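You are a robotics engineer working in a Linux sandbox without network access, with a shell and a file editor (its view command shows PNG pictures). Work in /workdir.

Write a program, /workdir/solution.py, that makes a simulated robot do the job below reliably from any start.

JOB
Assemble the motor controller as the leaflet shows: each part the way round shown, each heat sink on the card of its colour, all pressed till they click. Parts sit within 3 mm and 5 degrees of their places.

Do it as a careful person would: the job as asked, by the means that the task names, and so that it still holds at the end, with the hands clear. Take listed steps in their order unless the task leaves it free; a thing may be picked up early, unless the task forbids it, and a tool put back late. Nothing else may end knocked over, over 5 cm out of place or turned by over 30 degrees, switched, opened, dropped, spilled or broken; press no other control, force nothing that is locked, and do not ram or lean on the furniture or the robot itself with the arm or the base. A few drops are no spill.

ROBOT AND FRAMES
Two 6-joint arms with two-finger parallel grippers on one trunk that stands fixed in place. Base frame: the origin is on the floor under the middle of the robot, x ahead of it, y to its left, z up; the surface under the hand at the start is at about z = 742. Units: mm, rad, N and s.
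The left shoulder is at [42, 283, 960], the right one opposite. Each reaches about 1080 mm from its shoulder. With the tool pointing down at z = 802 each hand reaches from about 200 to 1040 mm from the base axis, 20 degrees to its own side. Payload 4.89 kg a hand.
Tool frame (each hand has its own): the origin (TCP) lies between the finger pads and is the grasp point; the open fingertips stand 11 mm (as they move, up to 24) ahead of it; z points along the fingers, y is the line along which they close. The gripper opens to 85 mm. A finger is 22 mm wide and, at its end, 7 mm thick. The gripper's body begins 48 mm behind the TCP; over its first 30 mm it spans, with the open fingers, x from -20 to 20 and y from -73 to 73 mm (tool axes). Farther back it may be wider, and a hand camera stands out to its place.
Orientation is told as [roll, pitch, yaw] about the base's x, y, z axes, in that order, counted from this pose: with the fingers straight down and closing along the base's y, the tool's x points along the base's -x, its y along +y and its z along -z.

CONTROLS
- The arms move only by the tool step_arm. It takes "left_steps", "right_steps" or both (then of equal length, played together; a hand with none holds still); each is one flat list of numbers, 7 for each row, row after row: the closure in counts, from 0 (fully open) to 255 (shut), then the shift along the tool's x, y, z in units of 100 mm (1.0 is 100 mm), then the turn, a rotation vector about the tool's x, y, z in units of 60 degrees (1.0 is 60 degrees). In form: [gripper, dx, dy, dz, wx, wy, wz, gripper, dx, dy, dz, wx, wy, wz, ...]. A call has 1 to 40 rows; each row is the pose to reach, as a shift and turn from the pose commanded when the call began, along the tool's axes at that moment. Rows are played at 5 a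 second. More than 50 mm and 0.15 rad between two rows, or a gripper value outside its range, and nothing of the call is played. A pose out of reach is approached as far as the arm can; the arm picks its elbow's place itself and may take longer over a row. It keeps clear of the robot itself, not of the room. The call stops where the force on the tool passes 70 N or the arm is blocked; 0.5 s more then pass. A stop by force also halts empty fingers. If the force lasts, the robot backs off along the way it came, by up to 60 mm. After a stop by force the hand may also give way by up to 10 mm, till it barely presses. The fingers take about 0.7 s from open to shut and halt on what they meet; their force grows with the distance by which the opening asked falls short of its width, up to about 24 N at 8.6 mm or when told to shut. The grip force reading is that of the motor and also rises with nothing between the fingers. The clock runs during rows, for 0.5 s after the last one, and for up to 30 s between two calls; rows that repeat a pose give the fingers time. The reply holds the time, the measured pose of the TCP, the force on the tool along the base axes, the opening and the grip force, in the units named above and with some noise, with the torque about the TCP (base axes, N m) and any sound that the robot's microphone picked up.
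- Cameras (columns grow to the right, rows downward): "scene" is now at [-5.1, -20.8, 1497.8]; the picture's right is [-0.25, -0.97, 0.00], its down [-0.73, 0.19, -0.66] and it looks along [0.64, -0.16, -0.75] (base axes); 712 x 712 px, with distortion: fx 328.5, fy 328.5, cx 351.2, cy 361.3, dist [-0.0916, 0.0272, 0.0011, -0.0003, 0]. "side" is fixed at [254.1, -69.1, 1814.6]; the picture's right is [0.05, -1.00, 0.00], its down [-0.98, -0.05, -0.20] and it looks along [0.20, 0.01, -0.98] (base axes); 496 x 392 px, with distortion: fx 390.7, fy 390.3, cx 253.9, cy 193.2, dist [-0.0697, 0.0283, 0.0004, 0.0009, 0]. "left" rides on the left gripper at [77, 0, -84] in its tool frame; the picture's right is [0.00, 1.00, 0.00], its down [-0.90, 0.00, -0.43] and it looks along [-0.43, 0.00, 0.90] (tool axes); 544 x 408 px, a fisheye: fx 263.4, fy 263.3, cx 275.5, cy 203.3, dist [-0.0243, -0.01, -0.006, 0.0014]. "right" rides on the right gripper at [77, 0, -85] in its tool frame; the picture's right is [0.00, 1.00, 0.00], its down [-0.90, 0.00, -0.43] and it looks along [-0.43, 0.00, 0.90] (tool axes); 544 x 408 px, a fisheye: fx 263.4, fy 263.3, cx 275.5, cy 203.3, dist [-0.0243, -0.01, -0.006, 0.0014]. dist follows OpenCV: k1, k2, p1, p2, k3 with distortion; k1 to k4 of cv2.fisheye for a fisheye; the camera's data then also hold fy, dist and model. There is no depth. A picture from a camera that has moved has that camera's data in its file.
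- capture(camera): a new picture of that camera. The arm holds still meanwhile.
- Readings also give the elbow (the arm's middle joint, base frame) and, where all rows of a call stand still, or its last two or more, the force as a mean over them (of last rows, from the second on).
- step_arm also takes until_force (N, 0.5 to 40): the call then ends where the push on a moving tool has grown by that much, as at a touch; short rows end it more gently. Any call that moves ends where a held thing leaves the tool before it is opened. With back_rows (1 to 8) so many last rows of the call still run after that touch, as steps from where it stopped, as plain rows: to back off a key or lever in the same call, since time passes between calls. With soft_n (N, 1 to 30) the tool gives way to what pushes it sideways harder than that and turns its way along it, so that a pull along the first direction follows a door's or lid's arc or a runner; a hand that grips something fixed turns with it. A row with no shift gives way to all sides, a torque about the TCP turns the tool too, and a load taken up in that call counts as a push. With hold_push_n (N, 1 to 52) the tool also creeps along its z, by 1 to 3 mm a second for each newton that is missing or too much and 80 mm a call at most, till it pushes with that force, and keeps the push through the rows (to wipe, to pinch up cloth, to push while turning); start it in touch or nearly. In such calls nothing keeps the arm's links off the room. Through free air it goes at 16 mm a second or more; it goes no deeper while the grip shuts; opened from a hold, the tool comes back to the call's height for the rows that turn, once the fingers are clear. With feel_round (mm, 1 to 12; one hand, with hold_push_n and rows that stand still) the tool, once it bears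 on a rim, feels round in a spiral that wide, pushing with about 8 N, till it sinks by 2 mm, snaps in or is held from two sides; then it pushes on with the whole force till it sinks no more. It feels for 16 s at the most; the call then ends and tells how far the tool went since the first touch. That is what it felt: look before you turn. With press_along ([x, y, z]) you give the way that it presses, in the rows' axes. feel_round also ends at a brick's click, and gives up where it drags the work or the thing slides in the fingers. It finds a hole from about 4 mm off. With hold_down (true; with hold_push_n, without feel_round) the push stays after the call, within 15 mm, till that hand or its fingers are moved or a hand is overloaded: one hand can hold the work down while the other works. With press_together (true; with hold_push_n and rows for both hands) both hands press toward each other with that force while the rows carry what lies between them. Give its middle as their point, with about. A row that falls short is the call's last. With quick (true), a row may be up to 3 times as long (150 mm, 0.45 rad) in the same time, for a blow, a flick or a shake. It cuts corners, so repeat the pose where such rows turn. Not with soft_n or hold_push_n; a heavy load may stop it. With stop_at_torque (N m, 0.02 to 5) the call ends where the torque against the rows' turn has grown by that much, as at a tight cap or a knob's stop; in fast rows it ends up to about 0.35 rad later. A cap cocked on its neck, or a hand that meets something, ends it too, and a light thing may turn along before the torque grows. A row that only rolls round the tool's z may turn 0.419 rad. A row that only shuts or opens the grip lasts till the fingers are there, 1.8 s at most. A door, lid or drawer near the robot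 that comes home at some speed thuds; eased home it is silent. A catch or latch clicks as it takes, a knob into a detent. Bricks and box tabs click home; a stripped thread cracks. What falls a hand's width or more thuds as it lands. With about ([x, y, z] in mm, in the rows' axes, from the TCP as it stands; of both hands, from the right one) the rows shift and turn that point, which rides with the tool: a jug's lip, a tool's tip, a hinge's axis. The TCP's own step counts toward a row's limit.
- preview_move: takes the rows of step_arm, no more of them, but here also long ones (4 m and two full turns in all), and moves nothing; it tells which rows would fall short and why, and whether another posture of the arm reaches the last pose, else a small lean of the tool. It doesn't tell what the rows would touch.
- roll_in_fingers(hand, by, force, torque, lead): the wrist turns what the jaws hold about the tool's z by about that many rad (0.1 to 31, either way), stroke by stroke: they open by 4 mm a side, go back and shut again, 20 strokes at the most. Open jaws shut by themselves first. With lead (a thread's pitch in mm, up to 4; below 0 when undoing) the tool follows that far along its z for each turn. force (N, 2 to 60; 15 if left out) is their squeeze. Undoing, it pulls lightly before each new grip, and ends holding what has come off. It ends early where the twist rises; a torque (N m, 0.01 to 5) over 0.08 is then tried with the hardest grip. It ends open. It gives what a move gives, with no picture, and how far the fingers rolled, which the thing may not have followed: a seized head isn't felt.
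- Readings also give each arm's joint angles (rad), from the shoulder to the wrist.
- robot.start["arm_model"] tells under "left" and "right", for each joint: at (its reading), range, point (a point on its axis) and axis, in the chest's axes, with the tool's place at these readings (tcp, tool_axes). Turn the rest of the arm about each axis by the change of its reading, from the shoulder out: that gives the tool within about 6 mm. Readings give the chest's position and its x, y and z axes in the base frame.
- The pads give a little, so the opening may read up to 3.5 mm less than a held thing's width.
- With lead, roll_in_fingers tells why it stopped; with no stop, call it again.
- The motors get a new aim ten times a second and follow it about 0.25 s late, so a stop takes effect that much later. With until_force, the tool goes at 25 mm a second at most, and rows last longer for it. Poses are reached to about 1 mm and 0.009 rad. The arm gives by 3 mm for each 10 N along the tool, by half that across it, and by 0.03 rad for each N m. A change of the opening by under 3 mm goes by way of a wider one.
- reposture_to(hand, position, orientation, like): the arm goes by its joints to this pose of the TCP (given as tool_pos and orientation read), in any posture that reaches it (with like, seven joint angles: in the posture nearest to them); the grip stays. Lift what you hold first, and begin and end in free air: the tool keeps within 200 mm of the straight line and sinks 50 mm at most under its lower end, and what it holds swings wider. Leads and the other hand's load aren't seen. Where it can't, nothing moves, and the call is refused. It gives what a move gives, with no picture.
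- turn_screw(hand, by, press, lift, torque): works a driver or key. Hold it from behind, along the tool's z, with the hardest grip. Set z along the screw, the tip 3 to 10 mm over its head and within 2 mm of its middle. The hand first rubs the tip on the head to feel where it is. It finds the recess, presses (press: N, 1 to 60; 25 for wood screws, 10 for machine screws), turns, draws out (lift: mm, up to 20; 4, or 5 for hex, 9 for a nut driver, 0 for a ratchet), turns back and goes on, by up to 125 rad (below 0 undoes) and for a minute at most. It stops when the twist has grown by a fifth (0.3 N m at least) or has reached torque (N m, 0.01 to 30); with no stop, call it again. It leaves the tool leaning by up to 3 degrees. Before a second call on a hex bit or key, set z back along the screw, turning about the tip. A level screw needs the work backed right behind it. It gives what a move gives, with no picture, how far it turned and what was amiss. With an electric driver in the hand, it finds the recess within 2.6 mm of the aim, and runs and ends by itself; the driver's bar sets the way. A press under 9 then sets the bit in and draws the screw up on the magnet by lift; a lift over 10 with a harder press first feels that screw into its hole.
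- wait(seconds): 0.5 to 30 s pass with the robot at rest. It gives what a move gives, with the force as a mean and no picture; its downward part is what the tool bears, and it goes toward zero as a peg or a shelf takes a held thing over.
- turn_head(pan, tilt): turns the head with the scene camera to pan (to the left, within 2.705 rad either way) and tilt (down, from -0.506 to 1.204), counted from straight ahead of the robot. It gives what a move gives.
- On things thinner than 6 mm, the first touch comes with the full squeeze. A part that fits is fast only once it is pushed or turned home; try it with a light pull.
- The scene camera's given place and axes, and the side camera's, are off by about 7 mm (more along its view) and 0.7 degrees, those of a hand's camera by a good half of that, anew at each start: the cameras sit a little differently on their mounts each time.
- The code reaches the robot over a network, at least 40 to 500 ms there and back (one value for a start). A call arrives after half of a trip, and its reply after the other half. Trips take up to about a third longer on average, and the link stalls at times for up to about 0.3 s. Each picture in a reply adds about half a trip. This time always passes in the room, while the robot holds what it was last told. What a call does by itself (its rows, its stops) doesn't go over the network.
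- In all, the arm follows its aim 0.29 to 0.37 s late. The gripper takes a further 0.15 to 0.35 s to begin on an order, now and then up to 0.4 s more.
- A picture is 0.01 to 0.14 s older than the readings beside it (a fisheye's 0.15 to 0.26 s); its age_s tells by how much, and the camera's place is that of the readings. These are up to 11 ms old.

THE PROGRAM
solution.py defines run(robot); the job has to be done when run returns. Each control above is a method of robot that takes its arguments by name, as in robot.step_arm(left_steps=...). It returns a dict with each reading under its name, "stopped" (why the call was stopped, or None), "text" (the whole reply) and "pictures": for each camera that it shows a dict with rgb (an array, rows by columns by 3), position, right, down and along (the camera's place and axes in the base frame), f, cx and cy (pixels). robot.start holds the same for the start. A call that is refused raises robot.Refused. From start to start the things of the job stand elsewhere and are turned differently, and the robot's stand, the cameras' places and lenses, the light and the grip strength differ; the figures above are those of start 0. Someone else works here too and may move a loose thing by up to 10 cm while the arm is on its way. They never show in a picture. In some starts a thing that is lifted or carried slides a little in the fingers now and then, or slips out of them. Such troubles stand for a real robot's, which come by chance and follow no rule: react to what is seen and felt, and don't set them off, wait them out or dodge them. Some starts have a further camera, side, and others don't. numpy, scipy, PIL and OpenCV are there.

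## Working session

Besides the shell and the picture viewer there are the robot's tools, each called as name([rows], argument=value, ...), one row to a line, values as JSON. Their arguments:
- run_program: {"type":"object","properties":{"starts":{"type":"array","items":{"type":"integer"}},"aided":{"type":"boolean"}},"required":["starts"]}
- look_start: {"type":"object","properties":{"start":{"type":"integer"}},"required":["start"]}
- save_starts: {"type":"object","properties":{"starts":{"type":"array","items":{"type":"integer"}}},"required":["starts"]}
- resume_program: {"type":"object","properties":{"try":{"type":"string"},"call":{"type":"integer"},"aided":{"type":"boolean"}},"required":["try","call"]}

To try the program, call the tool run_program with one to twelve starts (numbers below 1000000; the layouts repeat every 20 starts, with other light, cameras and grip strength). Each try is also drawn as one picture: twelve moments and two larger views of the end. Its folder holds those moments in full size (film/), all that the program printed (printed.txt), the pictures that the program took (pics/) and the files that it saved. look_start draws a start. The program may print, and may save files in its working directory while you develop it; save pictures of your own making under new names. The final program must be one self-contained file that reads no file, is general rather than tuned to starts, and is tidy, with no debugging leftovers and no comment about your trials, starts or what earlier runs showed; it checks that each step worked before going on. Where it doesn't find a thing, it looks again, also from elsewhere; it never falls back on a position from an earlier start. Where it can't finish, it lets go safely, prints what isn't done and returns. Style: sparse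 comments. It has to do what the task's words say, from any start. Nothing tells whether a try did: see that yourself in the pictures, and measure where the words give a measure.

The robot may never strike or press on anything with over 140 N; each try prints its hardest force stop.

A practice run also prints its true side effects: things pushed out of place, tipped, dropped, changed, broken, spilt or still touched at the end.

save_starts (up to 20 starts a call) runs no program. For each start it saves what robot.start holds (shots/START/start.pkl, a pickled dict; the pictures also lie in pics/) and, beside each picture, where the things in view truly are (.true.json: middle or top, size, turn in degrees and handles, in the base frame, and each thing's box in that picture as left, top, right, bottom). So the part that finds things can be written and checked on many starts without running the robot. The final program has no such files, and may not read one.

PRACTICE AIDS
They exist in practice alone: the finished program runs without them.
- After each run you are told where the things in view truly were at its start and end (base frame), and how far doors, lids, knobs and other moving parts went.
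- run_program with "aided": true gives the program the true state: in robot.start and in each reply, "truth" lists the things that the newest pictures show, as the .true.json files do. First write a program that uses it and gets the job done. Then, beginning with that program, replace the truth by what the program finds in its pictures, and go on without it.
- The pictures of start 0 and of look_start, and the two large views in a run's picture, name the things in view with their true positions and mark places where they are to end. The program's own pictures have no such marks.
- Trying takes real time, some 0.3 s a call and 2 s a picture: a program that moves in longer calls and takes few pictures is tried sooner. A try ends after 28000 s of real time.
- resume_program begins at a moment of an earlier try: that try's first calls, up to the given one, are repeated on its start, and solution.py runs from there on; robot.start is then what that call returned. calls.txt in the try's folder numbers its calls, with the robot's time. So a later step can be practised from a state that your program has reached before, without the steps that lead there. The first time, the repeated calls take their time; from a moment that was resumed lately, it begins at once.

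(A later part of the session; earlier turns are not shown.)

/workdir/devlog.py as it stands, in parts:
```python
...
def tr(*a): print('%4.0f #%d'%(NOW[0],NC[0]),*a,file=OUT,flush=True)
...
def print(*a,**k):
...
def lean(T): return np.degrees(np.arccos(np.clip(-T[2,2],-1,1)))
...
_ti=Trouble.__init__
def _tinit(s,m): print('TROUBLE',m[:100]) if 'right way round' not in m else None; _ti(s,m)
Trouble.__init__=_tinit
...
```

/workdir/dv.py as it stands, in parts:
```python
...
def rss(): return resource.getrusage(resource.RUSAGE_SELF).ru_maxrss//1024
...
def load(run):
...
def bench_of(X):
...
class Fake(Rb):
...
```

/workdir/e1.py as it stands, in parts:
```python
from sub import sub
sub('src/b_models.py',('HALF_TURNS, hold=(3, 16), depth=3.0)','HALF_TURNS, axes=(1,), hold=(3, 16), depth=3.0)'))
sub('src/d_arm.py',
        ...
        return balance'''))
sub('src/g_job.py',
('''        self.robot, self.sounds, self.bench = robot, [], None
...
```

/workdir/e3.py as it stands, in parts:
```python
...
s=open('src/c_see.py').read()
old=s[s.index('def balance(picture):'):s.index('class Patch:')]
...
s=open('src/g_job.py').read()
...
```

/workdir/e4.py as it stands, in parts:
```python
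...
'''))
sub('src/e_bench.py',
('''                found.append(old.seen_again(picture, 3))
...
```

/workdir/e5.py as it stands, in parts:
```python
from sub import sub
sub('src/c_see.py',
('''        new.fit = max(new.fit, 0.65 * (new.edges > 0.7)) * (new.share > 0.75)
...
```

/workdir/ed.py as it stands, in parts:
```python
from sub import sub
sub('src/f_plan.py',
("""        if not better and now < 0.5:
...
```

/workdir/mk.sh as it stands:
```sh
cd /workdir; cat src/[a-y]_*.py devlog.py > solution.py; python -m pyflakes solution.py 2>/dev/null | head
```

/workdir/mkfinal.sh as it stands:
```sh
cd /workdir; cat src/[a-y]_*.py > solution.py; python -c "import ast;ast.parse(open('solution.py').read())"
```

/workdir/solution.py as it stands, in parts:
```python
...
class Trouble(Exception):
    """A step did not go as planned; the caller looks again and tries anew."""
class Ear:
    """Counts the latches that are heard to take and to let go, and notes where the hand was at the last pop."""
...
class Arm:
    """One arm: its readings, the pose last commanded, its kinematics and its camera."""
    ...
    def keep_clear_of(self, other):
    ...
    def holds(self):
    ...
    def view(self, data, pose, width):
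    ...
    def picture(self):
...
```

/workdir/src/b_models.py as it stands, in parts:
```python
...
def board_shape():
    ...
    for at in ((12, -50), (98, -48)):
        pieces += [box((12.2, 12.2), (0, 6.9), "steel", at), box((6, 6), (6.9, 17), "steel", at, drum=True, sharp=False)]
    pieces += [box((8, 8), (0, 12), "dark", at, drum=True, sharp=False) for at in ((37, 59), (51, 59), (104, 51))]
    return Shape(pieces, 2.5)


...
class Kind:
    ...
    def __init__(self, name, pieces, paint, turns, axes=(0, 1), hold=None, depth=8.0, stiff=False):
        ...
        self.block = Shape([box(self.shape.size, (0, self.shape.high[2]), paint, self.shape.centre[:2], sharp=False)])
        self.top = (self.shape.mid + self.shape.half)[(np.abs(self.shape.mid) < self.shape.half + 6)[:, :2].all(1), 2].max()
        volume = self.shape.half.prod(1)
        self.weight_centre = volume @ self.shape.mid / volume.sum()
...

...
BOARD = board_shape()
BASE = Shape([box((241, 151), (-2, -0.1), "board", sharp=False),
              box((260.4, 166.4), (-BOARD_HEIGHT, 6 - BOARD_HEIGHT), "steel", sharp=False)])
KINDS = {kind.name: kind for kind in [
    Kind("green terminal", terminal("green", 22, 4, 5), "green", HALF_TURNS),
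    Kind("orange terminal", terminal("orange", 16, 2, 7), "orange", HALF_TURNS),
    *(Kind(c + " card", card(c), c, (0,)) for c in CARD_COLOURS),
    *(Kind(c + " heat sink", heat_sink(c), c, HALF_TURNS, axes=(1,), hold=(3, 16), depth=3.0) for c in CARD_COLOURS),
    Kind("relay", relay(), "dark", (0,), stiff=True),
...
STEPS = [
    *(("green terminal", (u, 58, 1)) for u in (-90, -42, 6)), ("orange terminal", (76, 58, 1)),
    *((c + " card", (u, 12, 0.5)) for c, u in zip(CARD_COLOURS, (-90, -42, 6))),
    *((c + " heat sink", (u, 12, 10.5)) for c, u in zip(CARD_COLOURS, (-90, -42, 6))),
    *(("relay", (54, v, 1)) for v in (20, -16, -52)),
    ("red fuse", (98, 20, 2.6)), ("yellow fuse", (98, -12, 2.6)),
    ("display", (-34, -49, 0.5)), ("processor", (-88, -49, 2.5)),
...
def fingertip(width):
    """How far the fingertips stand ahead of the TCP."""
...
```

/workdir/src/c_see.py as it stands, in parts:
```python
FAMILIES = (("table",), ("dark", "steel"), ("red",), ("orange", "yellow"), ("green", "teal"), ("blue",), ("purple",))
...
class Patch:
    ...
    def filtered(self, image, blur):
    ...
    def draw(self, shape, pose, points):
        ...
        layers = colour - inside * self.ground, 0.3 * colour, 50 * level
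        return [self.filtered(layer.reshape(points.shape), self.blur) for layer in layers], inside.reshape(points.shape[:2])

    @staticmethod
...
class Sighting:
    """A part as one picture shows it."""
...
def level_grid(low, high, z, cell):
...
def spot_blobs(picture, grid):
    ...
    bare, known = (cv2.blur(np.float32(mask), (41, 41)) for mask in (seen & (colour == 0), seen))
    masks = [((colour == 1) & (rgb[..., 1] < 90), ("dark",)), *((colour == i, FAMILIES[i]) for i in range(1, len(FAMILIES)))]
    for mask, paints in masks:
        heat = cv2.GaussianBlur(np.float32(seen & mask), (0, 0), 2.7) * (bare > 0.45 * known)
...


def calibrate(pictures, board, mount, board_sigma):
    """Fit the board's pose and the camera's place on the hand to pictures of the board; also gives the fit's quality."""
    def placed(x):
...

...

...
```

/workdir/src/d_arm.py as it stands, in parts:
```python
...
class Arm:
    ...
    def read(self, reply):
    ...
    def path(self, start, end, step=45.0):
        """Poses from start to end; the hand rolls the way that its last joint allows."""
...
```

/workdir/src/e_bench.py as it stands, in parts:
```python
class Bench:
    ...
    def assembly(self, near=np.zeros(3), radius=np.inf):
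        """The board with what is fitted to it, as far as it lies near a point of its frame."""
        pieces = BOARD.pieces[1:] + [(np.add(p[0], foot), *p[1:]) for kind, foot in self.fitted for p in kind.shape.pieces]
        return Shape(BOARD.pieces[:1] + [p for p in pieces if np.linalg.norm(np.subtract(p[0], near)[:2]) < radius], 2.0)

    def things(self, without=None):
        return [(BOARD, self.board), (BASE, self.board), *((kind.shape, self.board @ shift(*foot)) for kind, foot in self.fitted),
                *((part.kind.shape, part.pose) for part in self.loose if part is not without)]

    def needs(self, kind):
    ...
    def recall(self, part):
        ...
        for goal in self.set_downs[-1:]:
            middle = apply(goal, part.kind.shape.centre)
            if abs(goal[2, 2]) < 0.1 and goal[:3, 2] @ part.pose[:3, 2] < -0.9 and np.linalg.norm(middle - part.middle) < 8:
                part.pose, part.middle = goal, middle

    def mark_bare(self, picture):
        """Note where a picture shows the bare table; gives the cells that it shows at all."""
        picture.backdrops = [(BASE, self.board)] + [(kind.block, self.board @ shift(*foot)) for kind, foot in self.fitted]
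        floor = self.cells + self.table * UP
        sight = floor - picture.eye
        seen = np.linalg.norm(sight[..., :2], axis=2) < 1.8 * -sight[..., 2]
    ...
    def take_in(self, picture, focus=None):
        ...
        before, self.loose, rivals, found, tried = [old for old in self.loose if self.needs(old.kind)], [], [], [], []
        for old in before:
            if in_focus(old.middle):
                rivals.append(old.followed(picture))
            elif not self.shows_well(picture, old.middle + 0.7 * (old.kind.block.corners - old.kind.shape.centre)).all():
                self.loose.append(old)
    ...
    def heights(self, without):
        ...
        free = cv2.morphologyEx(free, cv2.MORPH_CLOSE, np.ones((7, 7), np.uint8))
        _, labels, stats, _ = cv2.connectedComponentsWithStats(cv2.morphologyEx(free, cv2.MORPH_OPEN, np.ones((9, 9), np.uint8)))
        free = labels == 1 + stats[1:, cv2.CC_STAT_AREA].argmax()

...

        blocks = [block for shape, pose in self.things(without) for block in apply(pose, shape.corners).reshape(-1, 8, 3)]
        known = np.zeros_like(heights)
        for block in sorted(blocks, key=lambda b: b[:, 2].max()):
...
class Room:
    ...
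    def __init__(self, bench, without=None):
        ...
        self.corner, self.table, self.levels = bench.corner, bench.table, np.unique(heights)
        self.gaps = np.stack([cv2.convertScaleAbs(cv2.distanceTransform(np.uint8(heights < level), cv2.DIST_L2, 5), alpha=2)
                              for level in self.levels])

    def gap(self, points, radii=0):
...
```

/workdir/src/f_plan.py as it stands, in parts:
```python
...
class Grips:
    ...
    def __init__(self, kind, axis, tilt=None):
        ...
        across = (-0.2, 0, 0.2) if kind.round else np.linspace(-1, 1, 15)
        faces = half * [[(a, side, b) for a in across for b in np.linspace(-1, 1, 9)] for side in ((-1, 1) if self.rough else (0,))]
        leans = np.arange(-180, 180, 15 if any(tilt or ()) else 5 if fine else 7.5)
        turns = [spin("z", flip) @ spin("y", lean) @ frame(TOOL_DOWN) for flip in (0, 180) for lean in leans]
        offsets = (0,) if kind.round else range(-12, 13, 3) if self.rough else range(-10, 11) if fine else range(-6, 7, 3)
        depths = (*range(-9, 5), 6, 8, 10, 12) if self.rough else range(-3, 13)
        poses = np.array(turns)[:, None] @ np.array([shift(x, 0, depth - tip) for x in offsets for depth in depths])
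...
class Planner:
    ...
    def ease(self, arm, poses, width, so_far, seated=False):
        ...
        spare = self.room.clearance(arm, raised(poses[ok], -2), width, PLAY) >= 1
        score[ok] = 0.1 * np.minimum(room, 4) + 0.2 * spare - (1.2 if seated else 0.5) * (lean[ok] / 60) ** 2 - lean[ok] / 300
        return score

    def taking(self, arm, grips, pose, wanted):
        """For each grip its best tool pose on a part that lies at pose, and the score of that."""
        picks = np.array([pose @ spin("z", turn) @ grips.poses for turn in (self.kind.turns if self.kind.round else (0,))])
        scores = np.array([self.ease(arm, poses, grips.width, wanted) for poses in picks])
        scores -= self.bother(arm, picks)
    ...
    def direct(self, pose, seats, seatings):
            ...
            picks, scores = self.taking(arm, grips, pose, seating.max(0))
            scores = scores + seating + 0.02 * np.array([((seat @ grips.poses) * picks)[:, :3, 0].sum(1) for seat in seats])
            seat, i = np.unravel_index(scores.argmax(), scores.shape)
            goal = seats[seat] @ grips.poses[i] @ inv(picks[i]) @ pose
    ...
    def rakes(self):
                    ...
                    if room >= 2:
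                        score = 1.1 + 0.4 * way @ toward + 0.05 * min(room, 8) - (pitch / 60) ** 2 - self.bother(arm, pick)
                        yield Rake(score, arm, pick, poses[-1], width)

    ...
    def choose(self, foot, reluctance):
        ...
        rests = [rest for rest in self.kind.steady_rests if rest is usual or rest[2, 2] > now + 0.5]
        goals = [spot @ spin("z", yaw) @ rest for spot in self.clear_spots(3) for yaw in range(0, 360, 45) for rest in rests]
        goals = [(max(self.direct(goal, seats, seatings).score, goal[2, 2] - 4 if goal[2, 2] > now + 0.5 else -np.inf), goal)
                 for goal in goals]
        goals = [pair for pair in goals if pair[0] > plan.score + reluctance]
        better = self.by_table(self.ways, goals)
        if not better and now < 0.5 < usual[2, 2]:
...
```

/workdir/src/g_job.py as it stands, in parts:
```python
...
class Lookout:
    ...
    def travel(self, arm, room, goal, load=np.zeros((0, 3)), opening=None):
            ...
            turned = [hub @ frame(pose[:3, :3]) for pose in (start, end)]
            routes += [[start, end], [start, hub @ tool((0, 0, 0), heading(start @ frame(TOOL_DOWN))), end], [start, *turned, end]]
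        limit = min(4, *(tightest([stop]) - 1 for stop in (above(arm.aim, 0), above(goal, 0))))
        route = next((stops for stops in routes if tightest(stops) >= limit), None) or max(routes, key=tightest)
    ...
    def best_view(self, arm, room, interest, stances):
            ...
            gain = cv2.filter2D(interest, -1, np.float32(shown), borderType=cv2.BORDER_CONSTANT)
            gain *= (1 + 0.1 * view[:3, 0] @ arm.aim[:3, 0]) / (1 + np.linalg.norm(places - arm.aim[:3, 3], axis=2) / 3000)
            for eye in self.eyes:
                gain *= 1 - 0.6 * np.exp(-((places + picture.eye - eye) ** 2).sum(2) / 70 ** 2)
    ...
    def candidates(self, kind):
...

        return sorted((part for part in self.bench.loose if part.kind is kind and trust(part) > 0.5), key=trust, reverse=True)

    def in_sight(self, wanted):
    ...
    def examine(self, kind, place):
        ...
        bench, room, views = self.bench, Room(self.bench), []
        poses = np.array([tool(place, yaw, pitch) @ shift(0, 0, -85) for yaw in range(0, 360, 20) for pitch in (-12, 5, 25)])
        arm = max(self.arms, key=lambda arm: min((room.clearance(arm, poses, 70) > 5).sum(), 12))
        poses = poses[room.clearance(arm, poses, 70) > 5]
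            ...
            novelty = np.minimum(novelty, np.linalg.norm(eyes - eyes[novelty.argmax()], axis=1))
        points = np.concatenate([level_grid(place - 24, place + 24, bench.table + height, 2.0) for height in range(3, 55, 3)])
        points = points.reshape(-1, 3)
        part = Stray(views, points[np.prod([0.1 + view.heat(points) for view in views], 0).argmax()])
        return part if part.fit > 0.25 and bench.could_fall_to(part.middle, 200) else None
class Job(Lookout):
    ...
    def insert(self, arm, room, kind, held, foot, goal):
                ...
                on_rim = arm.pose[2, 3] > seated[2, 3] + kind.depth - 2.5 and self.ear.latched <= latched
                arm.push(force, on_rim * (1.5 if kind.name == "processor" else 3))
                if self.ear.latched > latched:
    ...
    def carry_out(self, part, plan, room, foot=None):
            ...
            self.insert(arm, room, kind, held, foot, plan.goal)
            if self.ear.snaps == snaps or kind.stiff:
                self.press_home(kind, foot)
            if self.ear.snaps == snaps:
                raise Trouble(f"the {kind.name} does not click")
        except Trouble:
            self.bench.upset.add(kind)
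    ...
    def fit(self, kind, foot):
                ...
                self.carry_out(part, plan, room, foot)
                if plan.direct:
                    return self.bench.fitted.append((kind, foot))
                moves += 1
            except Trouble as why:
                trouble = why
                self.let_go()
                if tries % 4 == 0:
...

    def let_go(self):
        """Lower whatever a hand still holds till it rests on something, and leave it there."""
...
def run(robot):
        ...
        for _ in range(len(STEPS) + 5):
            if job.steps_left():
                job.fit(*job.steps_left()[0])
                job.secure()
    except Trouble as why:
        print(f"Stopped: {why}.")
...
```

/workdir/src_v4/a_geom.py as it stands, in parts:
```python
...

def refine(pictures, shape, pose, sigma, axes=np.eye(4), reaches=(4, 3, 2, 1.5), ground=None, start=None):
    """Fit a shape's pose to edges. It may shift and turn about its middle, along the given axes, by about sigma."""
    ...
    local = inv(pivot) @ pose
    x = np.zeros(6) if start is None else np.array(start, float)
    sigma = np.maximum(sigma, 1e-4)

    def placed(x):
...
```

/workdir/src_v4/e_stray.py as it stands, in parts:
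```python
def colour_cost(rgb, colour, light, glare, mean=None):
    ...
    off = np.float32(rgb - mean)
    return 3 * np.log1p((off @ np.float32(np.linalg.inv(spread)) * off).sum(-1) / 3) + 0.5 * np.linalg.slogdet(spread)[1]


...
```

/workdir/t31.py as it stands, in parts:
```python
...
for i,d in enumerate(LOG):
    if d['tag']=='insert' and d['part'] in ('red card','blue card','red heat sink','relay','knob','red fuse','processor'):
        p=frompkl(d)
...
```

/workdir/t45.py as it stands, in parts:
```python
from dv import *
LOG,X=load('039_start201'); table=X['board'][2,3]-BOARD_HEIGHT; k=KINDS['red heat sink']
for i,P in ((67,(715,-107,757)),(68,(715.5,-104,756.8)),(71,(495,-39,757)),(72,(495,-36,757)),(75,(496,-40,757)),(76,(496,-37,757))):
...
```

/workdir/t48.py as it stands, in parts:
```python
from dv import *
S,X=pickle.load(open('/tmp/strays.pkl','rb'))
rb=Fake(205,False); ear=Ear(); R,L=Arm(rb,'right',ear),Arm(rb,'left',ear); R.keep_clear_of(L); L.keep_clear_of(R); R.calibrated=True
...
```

```bash
cd /workdir && python - <<'EOF'
from sub import sub
sub('src/a_geom.py',
 ('reaches=(4, 3, 2, 1.5), ground=None, start=None):','reaches=(4, 3, 2, 1.5), ground=None):'),
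 ('''    x = np.zeros(6) if start is None else np.array(start, float)
    sigma = np.maximum(sigma, 1e-4)
''','''    x, sigma = np.zeros(6), np.maximum(sigma, 1e-4)
'''))
sub('src/b_models.py',
 ('''        pieces += [box((12.2, 12.2), (0, 6.9), "steel", at), box((6, 6), (6.9, 17), "steel", at, drum=True, sharp=False)]
''','''        pieces += [box((12.2, 12.2), (0, 6.9), "steel", at),
                   box((6, 6), (6.9, 17), "steel", at, drum=True, sharp=False)]
'''),
 ('''        self.top = (self.shape.mid + self.shape.half)[(np.abs(self.shape.mid) < self.shape.half + 6)[:, :2].all(1), 2].max()
''','''        central = (np.abs(self.shape.mid) < self.shape.half + 6)[:, :2].all(1)
        self.top = (self.shape.mid + self.shape.half)[central, 2].max()
'''))
sub('src/c_see.py',
 ('''        return [self.filtered(layer.reshape(points.shape), self.blur) for layer in layers], inside.reshape(points.shape[:2])
''','''        layers = [self.filtered(layer.reshape(points.shape), self.blur) for layer in layers]
        return layers, inside.reshape(points.shape[:2])
'''),
 ('''    masks = [((colour == 1) & (rgb[..., 1] < 90), ("dark",)), *((colour == i, FAMILIES[i]) for i in range(1, len(FAMILIES)))]
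''','''    masks = [((colour == 1) & (rgb[..., 1] < 90), ("dark",))]
    masks += [(colour == i, FAMILIES[i]) for i in range(1, len(FAMILIES))]
'''),
 ('''to pictures of the board; also gives the fit's quality."""''','''to pictures of the board; also gives a quality."""'''))
sub('src/e_bench.py',
 ('''        pieces = BOARD.pieces[1:] + [(np.add(p[0], foot), *p[1:]) for kind, foot in self.fitted for p in kind.shape.pieces]
        return Shape(BOARD.pieces[:1] + [p for p in pieces if np.linalg.norm(np.subtract(p[0], near)[:2]) < radius], 2.0)
''','''        fitted = [(np.add(p[0], foot), *p[1:]) for kind, foot in self.fitted for p in kind.shape.pieces]
        pieces = [p for p in BOARD.pieces[1:] + fitted if np.linalg.norm(np.subtract(p[0], near)[:2]) < radius]
        return Shape(BOARD.pieces[:1] + pieces, 2.0)
'''),
 ('''        return [(BOARD, self.board), (BASE, self.board), *((kind.shape, self.board @ shift(*foot)) for kind, foot in self.fitted),
''','''        return [(BOARD, self.board), (BASE, self.board),
                *((kind.shape, self.board @ shift(*foot)) for kind, foot in self.fitted),
'''),
 ('''            middle = apply(goal, part.kind.shape.centre)
            if abs(goal[2, 2]) < 0.1 and goal[:3, 2] @ part.pose[:3, 2] < -0.9 and np.linalg.norm(middle - part.middle) < 8:
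''','''            middle, turned = apply(goal, part.kind.shape.centre), goal[:3, 2] @ part.pose[:3, 2] < -0.9
            if abs(goal[2, 2]) < 0.1 and turned and np.linalg.norm(middle - part.middle) < 8:
'''),
 ('''        picture.backdrops = [(BASE, self.board)] + [(kind.block, self.board @ shift(*foot)) for kind, foot in self.fitted]
''','''        picture.backdrops = [(BASE, self.board)]
        picture.backdrops += [(kind.block, self.board @ shift(*foot)) for kind, foot in self.fitted]
'''),
 ('''        for old in before:
            if in_focus(old.middle):
''','''        for old in before:
            corners = old.middle + 0.7 * (old.kind.block.corners - old.kind.shape.centre)
            if in_focus(old.middle):
'''),
 ('''self.shows_well(picture, old.middle + 0.7 * (old.kind.block.corners - old.kind.shape.centre)).all():''','''self.shows_well(picture, corners).all():'''),
 ('''        _, labels, stats, _ = cv2.connectedComponentsWithStats(cv2.morphologyEx(free, cv2.MORPH_OPEN, np.ones((9, 9), np.uint8)))
''','''        free = cv2.morphologyEx(free, cv2.MORPH_OPEN, np.ones((9, 9), np.uint8))
        _, labels, stats, _ = cv2.connectedComponentsWithStats(free)
'''),
 ('''        blocks = [block for shape, pose in self.things(without) for block in apply(pose, shape.corners).reshape(-1, 8, 3)]
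''','''        blocks = np.vstack([apply(pose, shape.corners) for shape, pose in self.things(without)]).reshape(-1, 8, 3)
'''),
 ('''        self.gaps = np.stack([cv2.convertScaleAbs(cv2.distanceTransform(np.uint8(heights < level), cv2.DIST_L2, 5), alpha=2)
                              for level in self.levels])
''','''        gaps = (cv2.distanceTransform(np.uint8(heights < level), cv2.DIST_L2, 5) for level in self.levels)
        self.gaps = np.stack([cv2.convertScaleAbs(gap, alpha=2) for gap in gaps])
'''))
sub('src/e_stray.py',
 ('''    return 3 * np.log1p((off @ np.float32(np.linalg.inv(spread)) * off).sum(-1) / 3) + 0.5 * np.linalg.slogdet(spread)[1]
''','''    distance = (off @ np.float32(np.linalg.inv(spread)) * off).sum(-1)
    return 3 * np.log1p(distance / 3) + 0.5 * np.linalg.slogdet(spread)[1]
'''))
sub('src/f_plan.py',
 ('''        faces = half * [[(a, side, b) for a in across for b in np.linspace(-1, 1, 9)] for side in ((-1, 1) if self.rough else (0,))]
''','''        sides = (-1, 1) if self.rough else (0,)
        faces = half * [[(a, side, b) for a in across for b in np.linspace(-1, 1, 9)] for side in sides]
'''),
 ('''        offsets = (0,) if kind.round else range(-12, 13, 3) if self.rough else range(-10, 11) if fine else range(-6, 7, 3)
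''','''        offsets = range(-12, 13, 3) if self.rough else range(-10, 11) if fine else range(-6, 7, 3)
        offsets = (0,) if kind.round else offsets
'''),
 ('''        score[ok] = 0.1 * np.minimum(room, 4) + 0.2 * spare - (1.2 if seated else 0.5) * (lean[ok] / 60) ** 2 - lean[ok] / 300
        return score
''','''        score[ok] = 0.1 * np.minimum(room, 4) + 0.2 * spare
        return score - (1.2 if seated else 0.5) * (lean / 60) ** 2 - lean / 300
'''),
 ('''        picks = np.array([pose @ spin("z", turn) @ grips.poses for turn in (self.kind.turns if self.kind.round else (0,))])
''','''        turns = self.kind.turns if self.kind.round else (0,)
        picks = np.array([pose @ spin("z", turn) @ grips.poses for turn in turns])
'''),
 ('''            scores = scores + seating + 0.02 * np.array([((seat @ grips.poses) * picks)[:, :3, 0].sum(1) for seat in seats])
''','''            unturned = np.array([((seat @ grips.poses) * picks)[:, :3, 0].sum(1) for seat in seats])
            scores = scores + seating + 0.02 * unturned
'''),
 ('''                        score = 1.1 + 0.4 * way @ toward + 0.05 * min(room, 8) - (pitch / 60) ** 2 - self.bother(arm, pick)
                        yield Rake(score, arm''','''                        score = 1.1 + 0.4 * way @ toward + 0.05 * min(room, 8) - (pitch / 60) ** 2
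                        yield Rake(score - self.bother(arm, pick), arm'''),
 ('''        goals = [spot @ spin("z", yaw) @ rest for spot in self.clear_spots(3) for yaw in range(0, 360, 45) for rest in rests]
        goals = [(max(self.direct(goal, seats, seatings).score, goal[2, 2] - 4 if goal[2, 2] > now + 0.5 else -np.inf), goal)
                 for goal in goals]
        goals = [pair for pair in goals if pair[0] > plan.score + reluctance]
''','''        goals = []
        for spot, yaw, rest in itertools.product(self.clear_spots(3), range(0, 360, 45), rests):
            goal = spot @ spin("z", yaw) @ rest
            least = goal[2, 2] - 4 if goal[2, 2] > now + 0.5 else -np.inf
            worth = max(self.direct(goal, seats, seatings).score, least)
            if worth > plan.score + reluctance:
                goals.append((worth, goal))
'''))
sub('src/g_job.py',
 ('''            routes += [[start, end], [start, hub @ tool((0, 0, 0), heading(start @ frame(TOOL_DOWN))), end], [start, *turned, end]]
''','''            upright = hub @ tool((0, 0, 0), heading(start @ frame(TOOL_DOWN)))
            routes += [[start, end], [start, upright, end], [start, *turned, end]]
'''),
 ('''            gain *= (1 + 0.1 * view[:3, 0] @ arm.aim[:3, 0]) / (1 + np.linalg.norm(places - arm.aim[:3, 3], axis=2) / 3000)
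''','''            gain *= 1 + 0.1 * view[:3, 0] @ arm.aim[:3, 0]
            gain /= 1 + np.linalg.norm(places - arm.aim[:3, 3], axis=2) / 3000
'''),
 ('''        return sorted((part for part in self.bench.loose if part.kind is kind and trust(part) > 0.5), key=trust, reverse=True)
''','''        parts = [part for part in self.bench.loose if part.kind is kind and trust(part) > 0.5]
        return sorted(parts, key=trust, reverse=True)
'''),
 ('''        poses = np.array([tool(place, yaw, pitch) @ shift(0, 0, -85) for yaw in range(0, 360, 20) for pitch in (-12, 5, 25)])
''','''        poses = np.array([tool(place, yaw, pitch) for yaw in range(0, 360, 20) for pitch in (-12, 5, 25)])
        poses = poses @ shift(0, 0, -85)
'''),
 ('''        points = np.concatenate([level_grid(place - 24, place + 24, bench.table + height, 2.0) for height in range(3, 55, 3)])
        points = points.reshape(-1, 3)
''','''        layers = [level_grid(place - 24, place + 24, bench.table + height, 2.0) for height in range(3, 55, 3)]
        points = np.reshape(layers, (-1, 3))
'''),
 ('''            if self.ear.snaps == snaps or kind.stiff:
                self.press_home(kind, foot)
''','''            if self.ear.snaps == snaps:
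                self.press_home(kind, foot)
'''),
 ('''                if plan.direct:
                    return self.bench.fitted.append((kind, foot))
                moves += 1
            except Trouble as why:
                trouble = why
''','''                if plan.direct:
                    return self.bench.fitted.append((kind, foot))
                moves += 1
            except (Trouble, ValueError) as why:
                trouble = Trouble(why)
'''),
 ('''    def let_go(self):''','''    def finish(self, kind, foot):
        """Give a stiff part its further press, and see that all that is fitted still holds."""
        for _ in range(3 * kind.stiff):
            with contextlib.suppress(Trouble):
                if self.press_home(kind, foot):
                    break
        else:
            if kind.stiff:
                print(f"The {kind.name} has clicked, but may not be all the way down.")
        self.secure()

    def let_go(self):'''),
 ('''            if job.steps_left():
                job.fit(*job.steps_left()[0])
                job.secure()
''','''            for step in job.steps_left()[:1]:
                job.fit(*step)
                job.finish(*step)
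'''))
sub('src/g_job.py',
 ('''        for _ in range(3 * kind.stiff):
            with contextlib.suppress(Trouble):
                if self.press_home(kind, foot):
                    break
        else:
            if kind.stiff:
                print(f"The {kind.name} has clicked, but may not be all the way down.")
        self.secure()
''','''        down = not kind.stiff
        for _ in range(3):
            with contextlib.suppress(Trouble):
                down = down or self.press_home(kind, foot)
        if not down:
            print(f"The {kind.name} has clicked, but may not be all the way down.")
        self.secure()
'''))
sub('devlog.py',("def _tinit(s,m): print('TROUBLE',m[:100]) if 'right way round' not in m else None; _ti(s,m)",
 "def _tinit(s,m): (tr(traceback.format_exc()),print('VALUEERROR',m)) if isinstance(m,ValueError) else print('TROUBLE',m[:100]) if isinstance(m,str) and 'right way round' not in m else None; _ti(s,m)"))
EOF
sh mkfinal.sh; awk 'length>120{print FILENAME":"FNR": "length}' src/*.py; head -12 solution.py; python t48.py | head -2; cat > t50.py <<'EOF'
# offline: flip plans for upside-down parts
from dv import *
S,X=pickle.load(open('/tmp/strays.pkl','rb'))
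rb=Fake(205,False); ear=Ear(); R,L=Arm(rb,'right',ear),Arm(rb,'left',ear); R.keep_clear_of(L); L.keep_clear_of(R); R.calibrated=True
for name in ('red card','display','processor','knob','red fuse','red heat sink'):
    k=KINDS[name]; foot=dict(STEPS[::-1])[name]
    for rest in k.rests:
        b=bench_of(X); b.loose=[]; b.fitted=[(KINDS[n],f) for n,f in STEPS[:STEPS.index((name,foot))]]
        p=Sighting.__new__(Sighting); p.kind=k; p.pose=shift(480,-60,b.table)@spin('z',20)@rest; p.middle=apply(p.pose,k.shape.centre); p.eye=p.middle+(0,0,200); p.fit=.9
        t=time.time(); r=Planner(b,p,[R,L]).choose(foot,.4); ln=lambda T: np.degrees(np.arccos(min(-T[2,2],1)))
        print(name,rest[2,:3],r and '%s up %s sc %.2f w %.0f rough %d lean %.0f/%.0f tip %s'%(r.direct,r.goal[2,:3],r.score,r.width,r.grips.rough,ln(r.pick),ln(r.goal@inv(p.pose)@r.pick),apply(inv(p.pose)@r.pick,[0,0,fingertip(r.width)])),'%.0f s'%(time.time()-t),rss())
EOF
python t50.py
```

```text
import contextlib
import functools
import itertools

import cv2
import numpy as np
from scipy.spatial import ConvexHull
from scipy.spatial.transform import Rotation

UP = np.array([0.0, 0.0, 1.0])
TOOL_DOWN = np.diag([-1.0, 1.0, -1.0])
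PAINTS = {
301 green terminal [ 659.57 -207.36  771.54] top 779.9 sc 1.76 w 24 lean 2 tilt 0 tip [ 657.05 -208.77  774.65] 3 s
398 green terminal [ 659.54 -207.08  771.58] top 781.7 sc 1.40 w 29 lean 5 tilt 18 tip [ 650.76 -209.35  775.41] 1 s
red card [0. 0. 1.] True up [0. 0. 1.] sc 1.88 w 34 rough 0 lean 0/0 tip [0.  0.  3.3] 0 s 188
red card [0.   0.92 0.38] False up [0. 0. 1.] sc 3.06 w 34 rough 0 lean 45/23 tip [-0.   -4.69  5.83] 1 s 189
red card [ 0.   -0.92  0.38] False up [0. 0. 1.] sc 3.06 w 34 rough 0 lean 45/23 tip [0.   4.69 5.83] 1 s 189
red card [ 0.   -0.98 -0.2 ] False up [0. 0. 1.] sc 2.46 w 34 rough 0 lean 42/60 tip [-0.    9.06 11.  ] 1 s 189
red card [ 0.    0.07 -1.  ] False up [0.   0.97 0.24] sc 0.89 w 36 rough 1 lean 34/66 tip [-0.   -6.59  6.73] 8 s 191
display [0. 0. 1.] True up [0. 0. 1.] sc 1.73 w 28 rough 0 lean 0/0 tip [0.  0.  4.2] 1 s 214
display [0.   0.97 0.26] False up [0. 0. 1.] sc 2.73 w 28 rough 0 lean 30/45 tip [-0.   -7.78  9.91] 1 s 214
display [ 0.   -0.97  0.26] False up [0. 0. 1.] sc 2.87 w 28 rough 0 lean 60/15 tip [0.   1.29 4.37] 2 s 217
display [-0.  0. -1.] False up [0.97 0.   0.24] sc 0.67 w 30 rough 1 lean 38/66 tip [-6.59  0.    4.73] 7 s 217
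processor [0. 0. 1.] True up [0. 0. 1.] sc 1.51 w 18 rough 0 lean 0/0 tip [0.  0.  6.3] 1 s 221
processor [0.   0.99 0.15] False up [0. 0. 1.] sc 1.45 w 45 rough 0 lean 14/68 tip [-0.   -7.84 12.55] 2 s 221
processor [ 0.   -0.99  0.15] False up [0. 0. 1.] sc 1.59 w 45 rough 0 lean 51/30 tip [ 0.   -0.6   4.34] 2 s 221
processor [ 0. -1.  0.] False up [0. 0. 1.] sc 1.29 w 45 rough 0 lean 68/23 tip [ 0.   -0.86  3.53] 2 s 221
processor [0. 1. 0.] False up [0. 0. 1.] sc 1.14 w 45 rough 0 lean 23/68 tip [ 0.   -5.77 10.16] 2 s 221
processor [-0.07  0.   -1.  ] False up [0.97 0.   0.24] sc 0.74 w 20 rough 1 lean 42/66 tip [-7.06  0.    5.73] 7 s 221
knob [0. 0. 1.] True up [ 0. -0.  1.] sc 2.00 w 18 rough 0 lean 0/0 tip [0. 0. 3.] 1 s 228
knob [0. 1. 0.] False up [0. 0. 1.] sc 2.82 w 18 rough 0 lean 45/45 tip [-0. -0.  8.] 7 s 228
knob [-0.  0. -1.] False up [0.87 0.5  0.  ] sc 1.49 w 20 rough 1 lean 30/60 tip [-0.87 -0.5   9.68] 13 s 228
red fuse [0.   1.   0.05] True up [-0. -0.  1.] sc 0.16 w 18 rough 0 lean 52/35 tip [-0.    5.49 10.08] 2 s 237
red fuse [-1.    0.    0.02] True up [0. 0. 1.] sc -0.14 w 4 rough 0 lean 49/40 tip [-0.64  0.   13.47] 6 s 269
red fuse [-0.  0. -1.] False up [0.   1.   0.05] sc 0.55 w 18 rough 0 lean 40/53 tip [ 0.    4.99 12.97] 6 s 288
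red heat sink [0. 0. 1.] True up [-0. -0.  1.] sc 1.72 w 20 rough 0 lean 0/0 tip [0.  0.  8.5] 0 s 288
red heat sink [1. 0. 0.] False up [0. 0. 1.] sc 2.49 w 20 rough 0 lean 45/45 tip [-5.66 -0.    8.09] 1 s 288
red heat sink [0. 1. 0.] False up [0. 0. 1.] sc 1.91 w 32 rough 1 lean 38/53 tip [-0.   -1.59  6.78] 4 s 288
red heat sink [-0.  0. -1.] False up [1. 0. 0.] sc 1.00 w 20 rough 0 lean 23/68 tip [-3.54 -0.   10.2 ] 1 s 288
```

run_program(starts=[5002,5017])

```text
start 5002: the program ran to its end; ended at 2261 s after 848 calls; force stops 0; side effects: none; picture: runs/040_start5002/film.png
truly, at the start (base frame, mm): red driver card middle [535.0, -128.0, 750.0], turned -165.0 degrees; red heat sink middle [454.0, 64.0, 750.0], turned -61.0 degrees; purple driver card middle [755.0, 201.0, 750.0], turned 129.0 degrees; purple heat sink middle [635.0, 49.0, 750.0], turned -99.0 degrees; blue driver card middle [682.0, 112.0, 750.0], turned 61.0 degrees; blue heat sink middle [684.0, 29.0, 750.0], turned -145.0 degrees; green terminal block middle [509.0, -62.0, 752.0], turned -130.0 degrees; green terminal block middle [434.0, -194.0, 752.0], turned 0.0 degrees; green terminal block middle [735.0, -396.0, 752.0], turned -98.0 degrees; orange terminal block middle [561.0, -452.0, 752.0], turned 160.0 degrees; black relay middle [401.0, -365.0, 756.0], turned -1.0 degrees; black relay middle [796.0, -234.0, 756.0], turned -17.0 degrees; black relay middle [898.0, -398.0, 756.0], turned -49.0 degrees; red blade fuse middle [885.0, -473.0, 744.0], turned -54.0 degrees; yellow blade fuse middle [662.0, -285.0, 746.0], turned -4.0 degrees; processor module middle [560.0, 188.0, 749.0], turned 164.0 degrees
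truly, at the end (base frame, mm): red driver card middle [677.0, -60.0, 773.0], turned -90.0 degrees; red heat sink middle [677.0, -60.0, 784.0], turned -90.0 degrees; purple driver card middle [677.0, -108.0, 772.0], turned -90.0 degrees; purple heat sink middle [677.0, -108.0, 784.0], turned -90.0 degrees; blue driver card middle [677.0, -156.0, 772.0], turned -90.0 degrees; blue heat sink middle [677.0, -156.0, 784.0], turned -90.0 degrees; green terminal block middle [723.0, -108.0, 775.0], turned -90.0 degrees; green terminal block middle [723.0, -60.0, 775.0], turned -90.0 degrees; green terminal block middle [723.0, -156.0, 775.0], turned -90.0 degrees; orange terminal block middle [723.0, -226.0, 775.0], turned 90.0 degrees; black relay middle [649.0, -204.0, 779.0], turned -90.0 degrees; black relay middle [685.0, -204.0, 779.0], turned -91.0 degrees; black relay middle [613.0, -204.0, 779.0], turned -90.0 degrees; red blade fuse middle [685.0, -248.0, 776.0], turned 90.0 degrees; yellow blade fuse middle [653.0, -247.0, 775.0], turned 90.0 degrees; processor module middle [615.0, -61.0, 771.0], turned -90.0 degrees
All 19 parts have clicked in.

start 5017: the program ran to its end; ended at 4031 s after 1320 calls; force stops 0; side effects: none; picture: runs/040_start5017/film.png
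truly, at the start (base frame, mm): red driver card middle [785.0, -183.0, 750.0], turned -84.0 degrees; red heat sink middle [470.0, 138.0, 750.0], turned -170.0 degrees; purple driver card middle [369.0, -109.0, 750.0], turned -129.0 degrees; purple heat sink middle [752.0, 41.0, 750.0], turned -2.0 degrees; blue driver card middle [579.0, 148.0, 750.0], turned -105.0 degrees; blue heat sink middle [681.0, 134.0, 750.0], turned -94.0 degrees; green terminal block middle [652.0, -378.0, 752.0], turned 67.0 degrees; green terminal block middle [729.0, 0.0, 752.0], turned -84.0 degrees; green terminal block middle [672.0, -289.0, 752.0], turned -160.0 degrees; orange terminal block middle [854.0, -392.0, 752.0], turned -117.0 degrees; black relay middle [704.0, -330.0, 756.0], turned 48.0 degrees; black relay middle [708.0, -138.0, 756.0], turned 115.0 degrees; black relay middle [440.0, -206.0, 756.0], turned 145.0 degrees; red blade fuse middle [569.0, -325.0, 744.0], turned 122.0 degrees; yellow blade fuse middle [771.0, -24.0, 744.0], turned 14.0 degrees; processor module middle [441.0, -42.0, 749.0], turned -70.0 degrees
truly, at the end (base frame, mm): red driver card middle [627.0, -60.0, 772.0], turned -89.0 degrees; red heat sink middle [627.0, -60.0, 784.0], turned -90.0 degrees; purple driver card middle [627.0, -108.0, 772.0], turned -89.0 degrees; purple heat sink middle [627.0, -108.0, 784.0], turned -90.0 degrees; blue driver card middle [627.0, -156.0, 772.0], turned -90.0 degrees; blue heat sink middle [627.0, -156.0, 784.0], turned -90.0 degrees; green terminal block middle [673.0, -156.0, 775.0], turned 91.0 degrees; green terminal block middle [673.0, -60.0, 775.0], turned -90.0 degrees; green terminal block middle [673.0, -108.0, 775.0], turned -90.0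 degrees; orange terminal block middle [673.0, -226.0, 775.0], turned -90.0 degrees; black relay middle [563.0, -204.0, 779.0], turned -91.0 degrees; black relay middle [635.0, -204.0, 779.0], turned -90.0 degrees; black relay middle [599.0, -204.0, 779.0], turned -90.0 degrees; red blade fuse middle [635.0, -248.0, 776.0], turned 90.0 degrees; yellow blade fuse middle [603.0, -248.0, 775.0], turned 90.0 degrees; processor module middle [565.0, -61.0, 771.0], turned -90.0 degrees
All 19 parts have clicked in.
```

```bash
cd /workdir; for s in 5002 5017; do d=runs/040_start$s; ls -la --time-style=full-iso $d | cut -c25-; ls $d/pics | wc -l; grep -c capture $d/calls.txt; ls -l --time-style=full-iso $d/pics | sed -n '2p;$p' | cut -c25-; done; ls -l --time-style=full-iso runs/036_start*/trace.txt | cut -c25-; free -m; ps aux --sort=-%cpu | head -4 | cut -c1-160
```

```text
t    4096 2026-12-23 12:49:18.192924686 +0000 .
t    4096 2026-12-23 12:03:27.269048227 +0000 ..
t   17867 1970-01-01 00:00:00.000000000 +0000 calls.txt
t    4096 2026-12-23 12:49:18.116924690 +0000 film
t 1077388 1970-01-01 00:00:00.000000000 +0000 film.png
t   20480 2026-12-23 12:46:56.361010821 +0000 pics
t      30 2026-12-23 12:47:22.584929878 +0000 printed.txt
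t  102612 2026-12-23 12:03:27.273571232 +0000 solution.py
394
193
    269 1970-01-01 00:00:00.000000000 +0000 000_left.json
 274797 1970-01-01 00:00:00.000000000 +0000 904_right.png

t    4096 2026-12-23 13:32:06.384809352 +0000 .
t    4096 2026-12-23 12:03:27.269048227 +0000 ..
t   28509 1970-01-01 00:00:00.000000000 +0000 calls.txt
t    4096 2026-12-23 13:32:06.280809357 +0000 film
t 1138235 1970-01-01 00:00:00.000000000 +0000 film.png
t   36864 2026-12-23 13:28:23.582005775 +0000 pics
t      30 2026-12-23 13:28:49.492818194 +0000 printed.txt
t  102612 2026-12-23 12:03:27.179912048 +0000 solution.py
848
420
    267 1970-01-01 00:00:00.000000000 +0000 000_left.json
 282341 1970-01-01 00:00:00.000000000 +0000 994_right.png
 20944 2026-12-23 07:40:41.026789330 +0000 runs/036_start101/trace.txt
 10234 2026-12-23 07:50:38.025729461 +0000 runs/036_start103/trace.txt
 20917 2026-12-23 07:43:42.413748126 +0000 runs/036_start104/trace.txt
 20642 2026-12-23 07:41:13.673754806 +0000 runs/036_start106/trace.txt
 19499 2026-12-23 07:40:46.325756034 +0000 runs/036_start108/trace.txt
 20472 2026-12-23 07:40:49.411079312 +0000 runs/036_start109/trace.txt
 19337 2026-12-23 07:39:12.025760269 +0000 runs/036_start111/trace.txt
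 19170 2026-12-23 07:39:35.409759219 +0000 runs/036_start114/trace.txt
 24861 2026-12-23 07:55:41.190793541 +0000 runs/036_start116/trace.txt
 18226 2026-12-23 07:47:59.933736561 +0000 runs/036_start118/trace.txt
 20753 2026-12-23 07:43:18.725749190 +0000 runs/036_start119/trace.txt
 20434 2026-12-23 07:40:59.234111312 +0000 runs/036_start120/trace.txt
               total        used        free      shared  buff/cache   available
Mem:            3984         275        3766          13         134        3709
Swap:              0           0           0
USER       PID %CPU %MEM    VSZ   RSS TTY      STAT START   TIME COMMAND
root         1  0.4  0.3  66788 14412 ?        S<Ll Dec22   4:52 /process_api --firecracker-init --addr 0.0.0.0:2024 --max-ws-buffer-size 32768 --block-local-co
root      6609  0.3  0.0      0     0 ?        I    03:04   2:09 [kdamond.0]
```

```bash
cd /workdir && cat > t51.py <<'EOF'
import sys,json,glob,re,numpy as np
d=sys.argv[1]; calls=[l.split() for l in open(d+'/calls.txt') if l[0].isdigit()]
caps=[(int(c[0]),float(c[1])) for c in calls if c[3]=='capture']
js=sorted(f for f in glob.glob(d+'/pics/*.json') if 'true' not in f)
print(len(caps),len(js),js[:6]); print(open(js[-1]).read()[:400])
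EOF
python t51.py runs/040_start5017; head -3 runs/040_start5017/calls.txt
```

```text
420 424 ['runs/040_start5017/pics/000_left.json', 'runs/040_start5017/pics/000_right.json', 'runs/040_start5017/pics/000_scene.json', 'runs/040_start5017/pics/000_side.json', 'runs/040_start5017/pics/001_right.json', 'runs/040_start5017/pics/005_right.json']
{"position": [821.9, -463.1, 938.2], "right": [-0.902, 0.4316, -0.0062], "down": [0.3868, 0.8144, 0.4326], "along": [0.1917, 0.3878, -0.9016], "f": 263.4, "cx": 275.5, "cy": 203.3, "fy": 263.3, "dist": [-0.0243, -0.01, -0.006, 0.0014], "model": "fisheye", "age_s": 0.178}
1 0.2 s capture
2 6.9 s step_arm
3 9.9 s step_arm
```

View /workdir/runs/040_start5017/film.png

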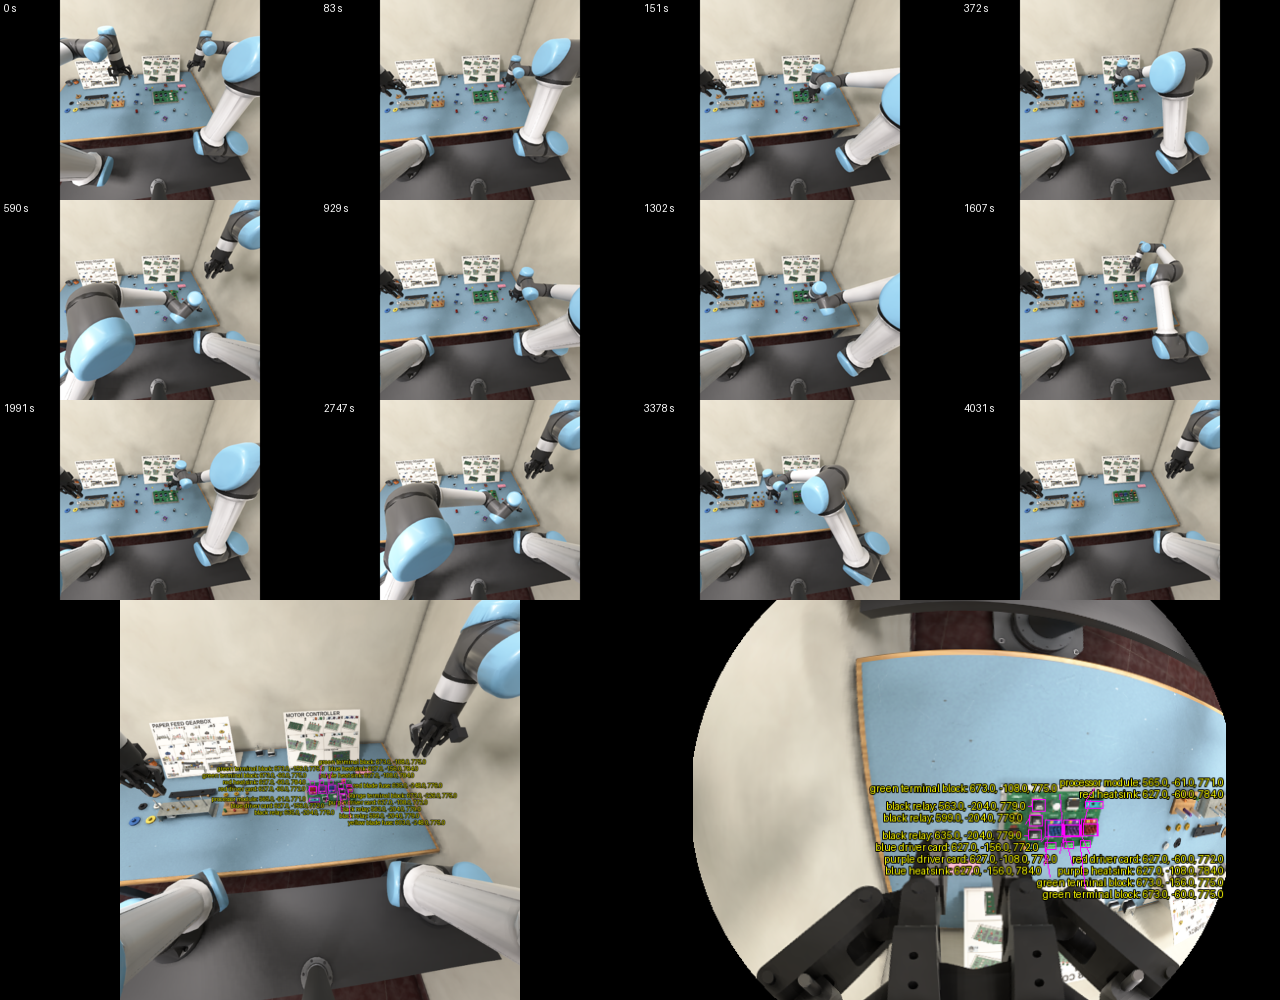

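```bash
cd /workdir && cat > t51.py <<'EOF'
import sys,json,glob,re,os,numpy as np
d=sys.argv[1]; calls=[l.split() for l in open(d+'/calls.txt') if l[0].isdigit()]
T={int(c[0]):float(c[1]) for c in calls}
js=sorted((int(os.path.basename(f).split('_')[0]),f) for f in glob.glob(d+'/pics/*.json') if 'true' not in f)[4:]
last=0; out=[]
for n,f in js:
    j=json.load(open(f)); p=np.array(j['position']); a=np.array(j['along']); q=p+a*(750-p[2])/a[2]
    if n-last>4: out.append('\n%d #%d +%d:'%(T.get(n,0),n,n-last-1))
    out.append('%s(%d,%d,%d)'%('L' if 'left' in f else '',p[0],p[1],p[2])); last=n
for l in ' '.join(out).split('\n'):
    w=l.split(); print(' '.join(w[:7]),'... %d pics, %d left'%(len(w)-3,l.count('L')) if len(w)>7 else '')
EOF
python t51.py runs/040_start5017 | cut -c1-140; echo; python t51.py runs/040_start5002 | grep pics | cut -c1-140; diff src_v4/g_job.py src/g_job.py | grep -c .
```

```text
(585,-397,1105) (720,-177,972) (675,-65,992) (550,-164,917) (590,-74,927) (664,-252,951) (483,-188,972) ... 8 pics, 0 left
137 #45 +13: (703,-80,931) (585,-108,984) (625,15,1005) (696,-189,985) ... 147 pics, 33 left
1405 #406 +8: (748,-61,906) 
1446 #418 +11: (635,-139,984) (511,-161,1004) (635,-40,984) (509,-59,1003) ... 125 pics, 30 left
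2470 #706 +10: (599,-107,901) 
2492 #718 +11: (596,-140,985) (721,-158,1004) (596,-240,984) (595,-38,980) ... 93 pics, 29 left
3238 #936 +8: (465,-36,931) (529,-116,928) 
3274 #952 +13: (421,61,930) (406,-97,852) 
3315 #970 +15: (422,61,932) (460,7,937) 
3342 #982 +9: (749,-156,904) 
3365 #994 +11: (821,-463,938) 
3390 #1005 +10: (672,-303,902) 
3407 #1015 +9: (708,-188,928) 
3429 #1026 +10: (551,-58,891) 
3453 #1039 +12: (309,-59,927) 
3471 #1050 +10: (548,-108,894) 
3492 #1061 +10: (506,170,930) 
3512 #1073 +11: (549,-154,898) 
3539 #1086 +12: (395,124,935) 
3558 #1096 +9: (624,-139,906) 
3579 #1106 +9: (676,42,934) 
3599 #1117 +10: (628,-31,904) 
3618 #1127 +9: (684,208,940) 
3639 #1136 +8: (629,-79,903) 
3663 #1147 +10: (780,-104,939) (793,-91,937) 
3685 #1159 +9: (581,-203,920) 
3740 #1178 +18: (486,-145,935) 
3769 #1189 +10: (521,-203,903) 
3804 #1205 +15: (761,-381,936) 
3823 #1216 +10: (489,-204,903) 
3866 #1234 +17: (644,-280,925) 
3898 #1248 +13: (423,-176,930) (444,-251,917) 
3929 #1263 +10: (512,-248,858) 
3948 #1274 +10: (788,-113,925) 
3971 #1286 +11: (468,-246,828) 
3989 #1297 +10: L(757,162,931) 
4006 #1306 +8: L(641,-114,894) 
4024 #1317 +10: (413,30,928) 
0 #1327 +9: (564,18,897) 
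0 #1348 +20: (387,-227,930) 
0 #1358 +9: (563,-82,903) 
0 #1370 +11: (553,171,930) 
0 #1380 +9: (566,-171,904) 

(448,-435,1116) (765,-228,972) (720,-65,991) (595,-161,917) (635,-72,927) (689,-288,950) (528,-187,974) ... 7 pics, 0 left
1009 #454 +18: (694,-203,932) L(687,-46,969) L(803,-114,991) L(576,-171,917) ... 85 pics, 44 left
1837 #668 +11: (608,264,933) (684,170,982) (478,241,1004) (532,349,983) ... 52 pics, 26 left
139
```

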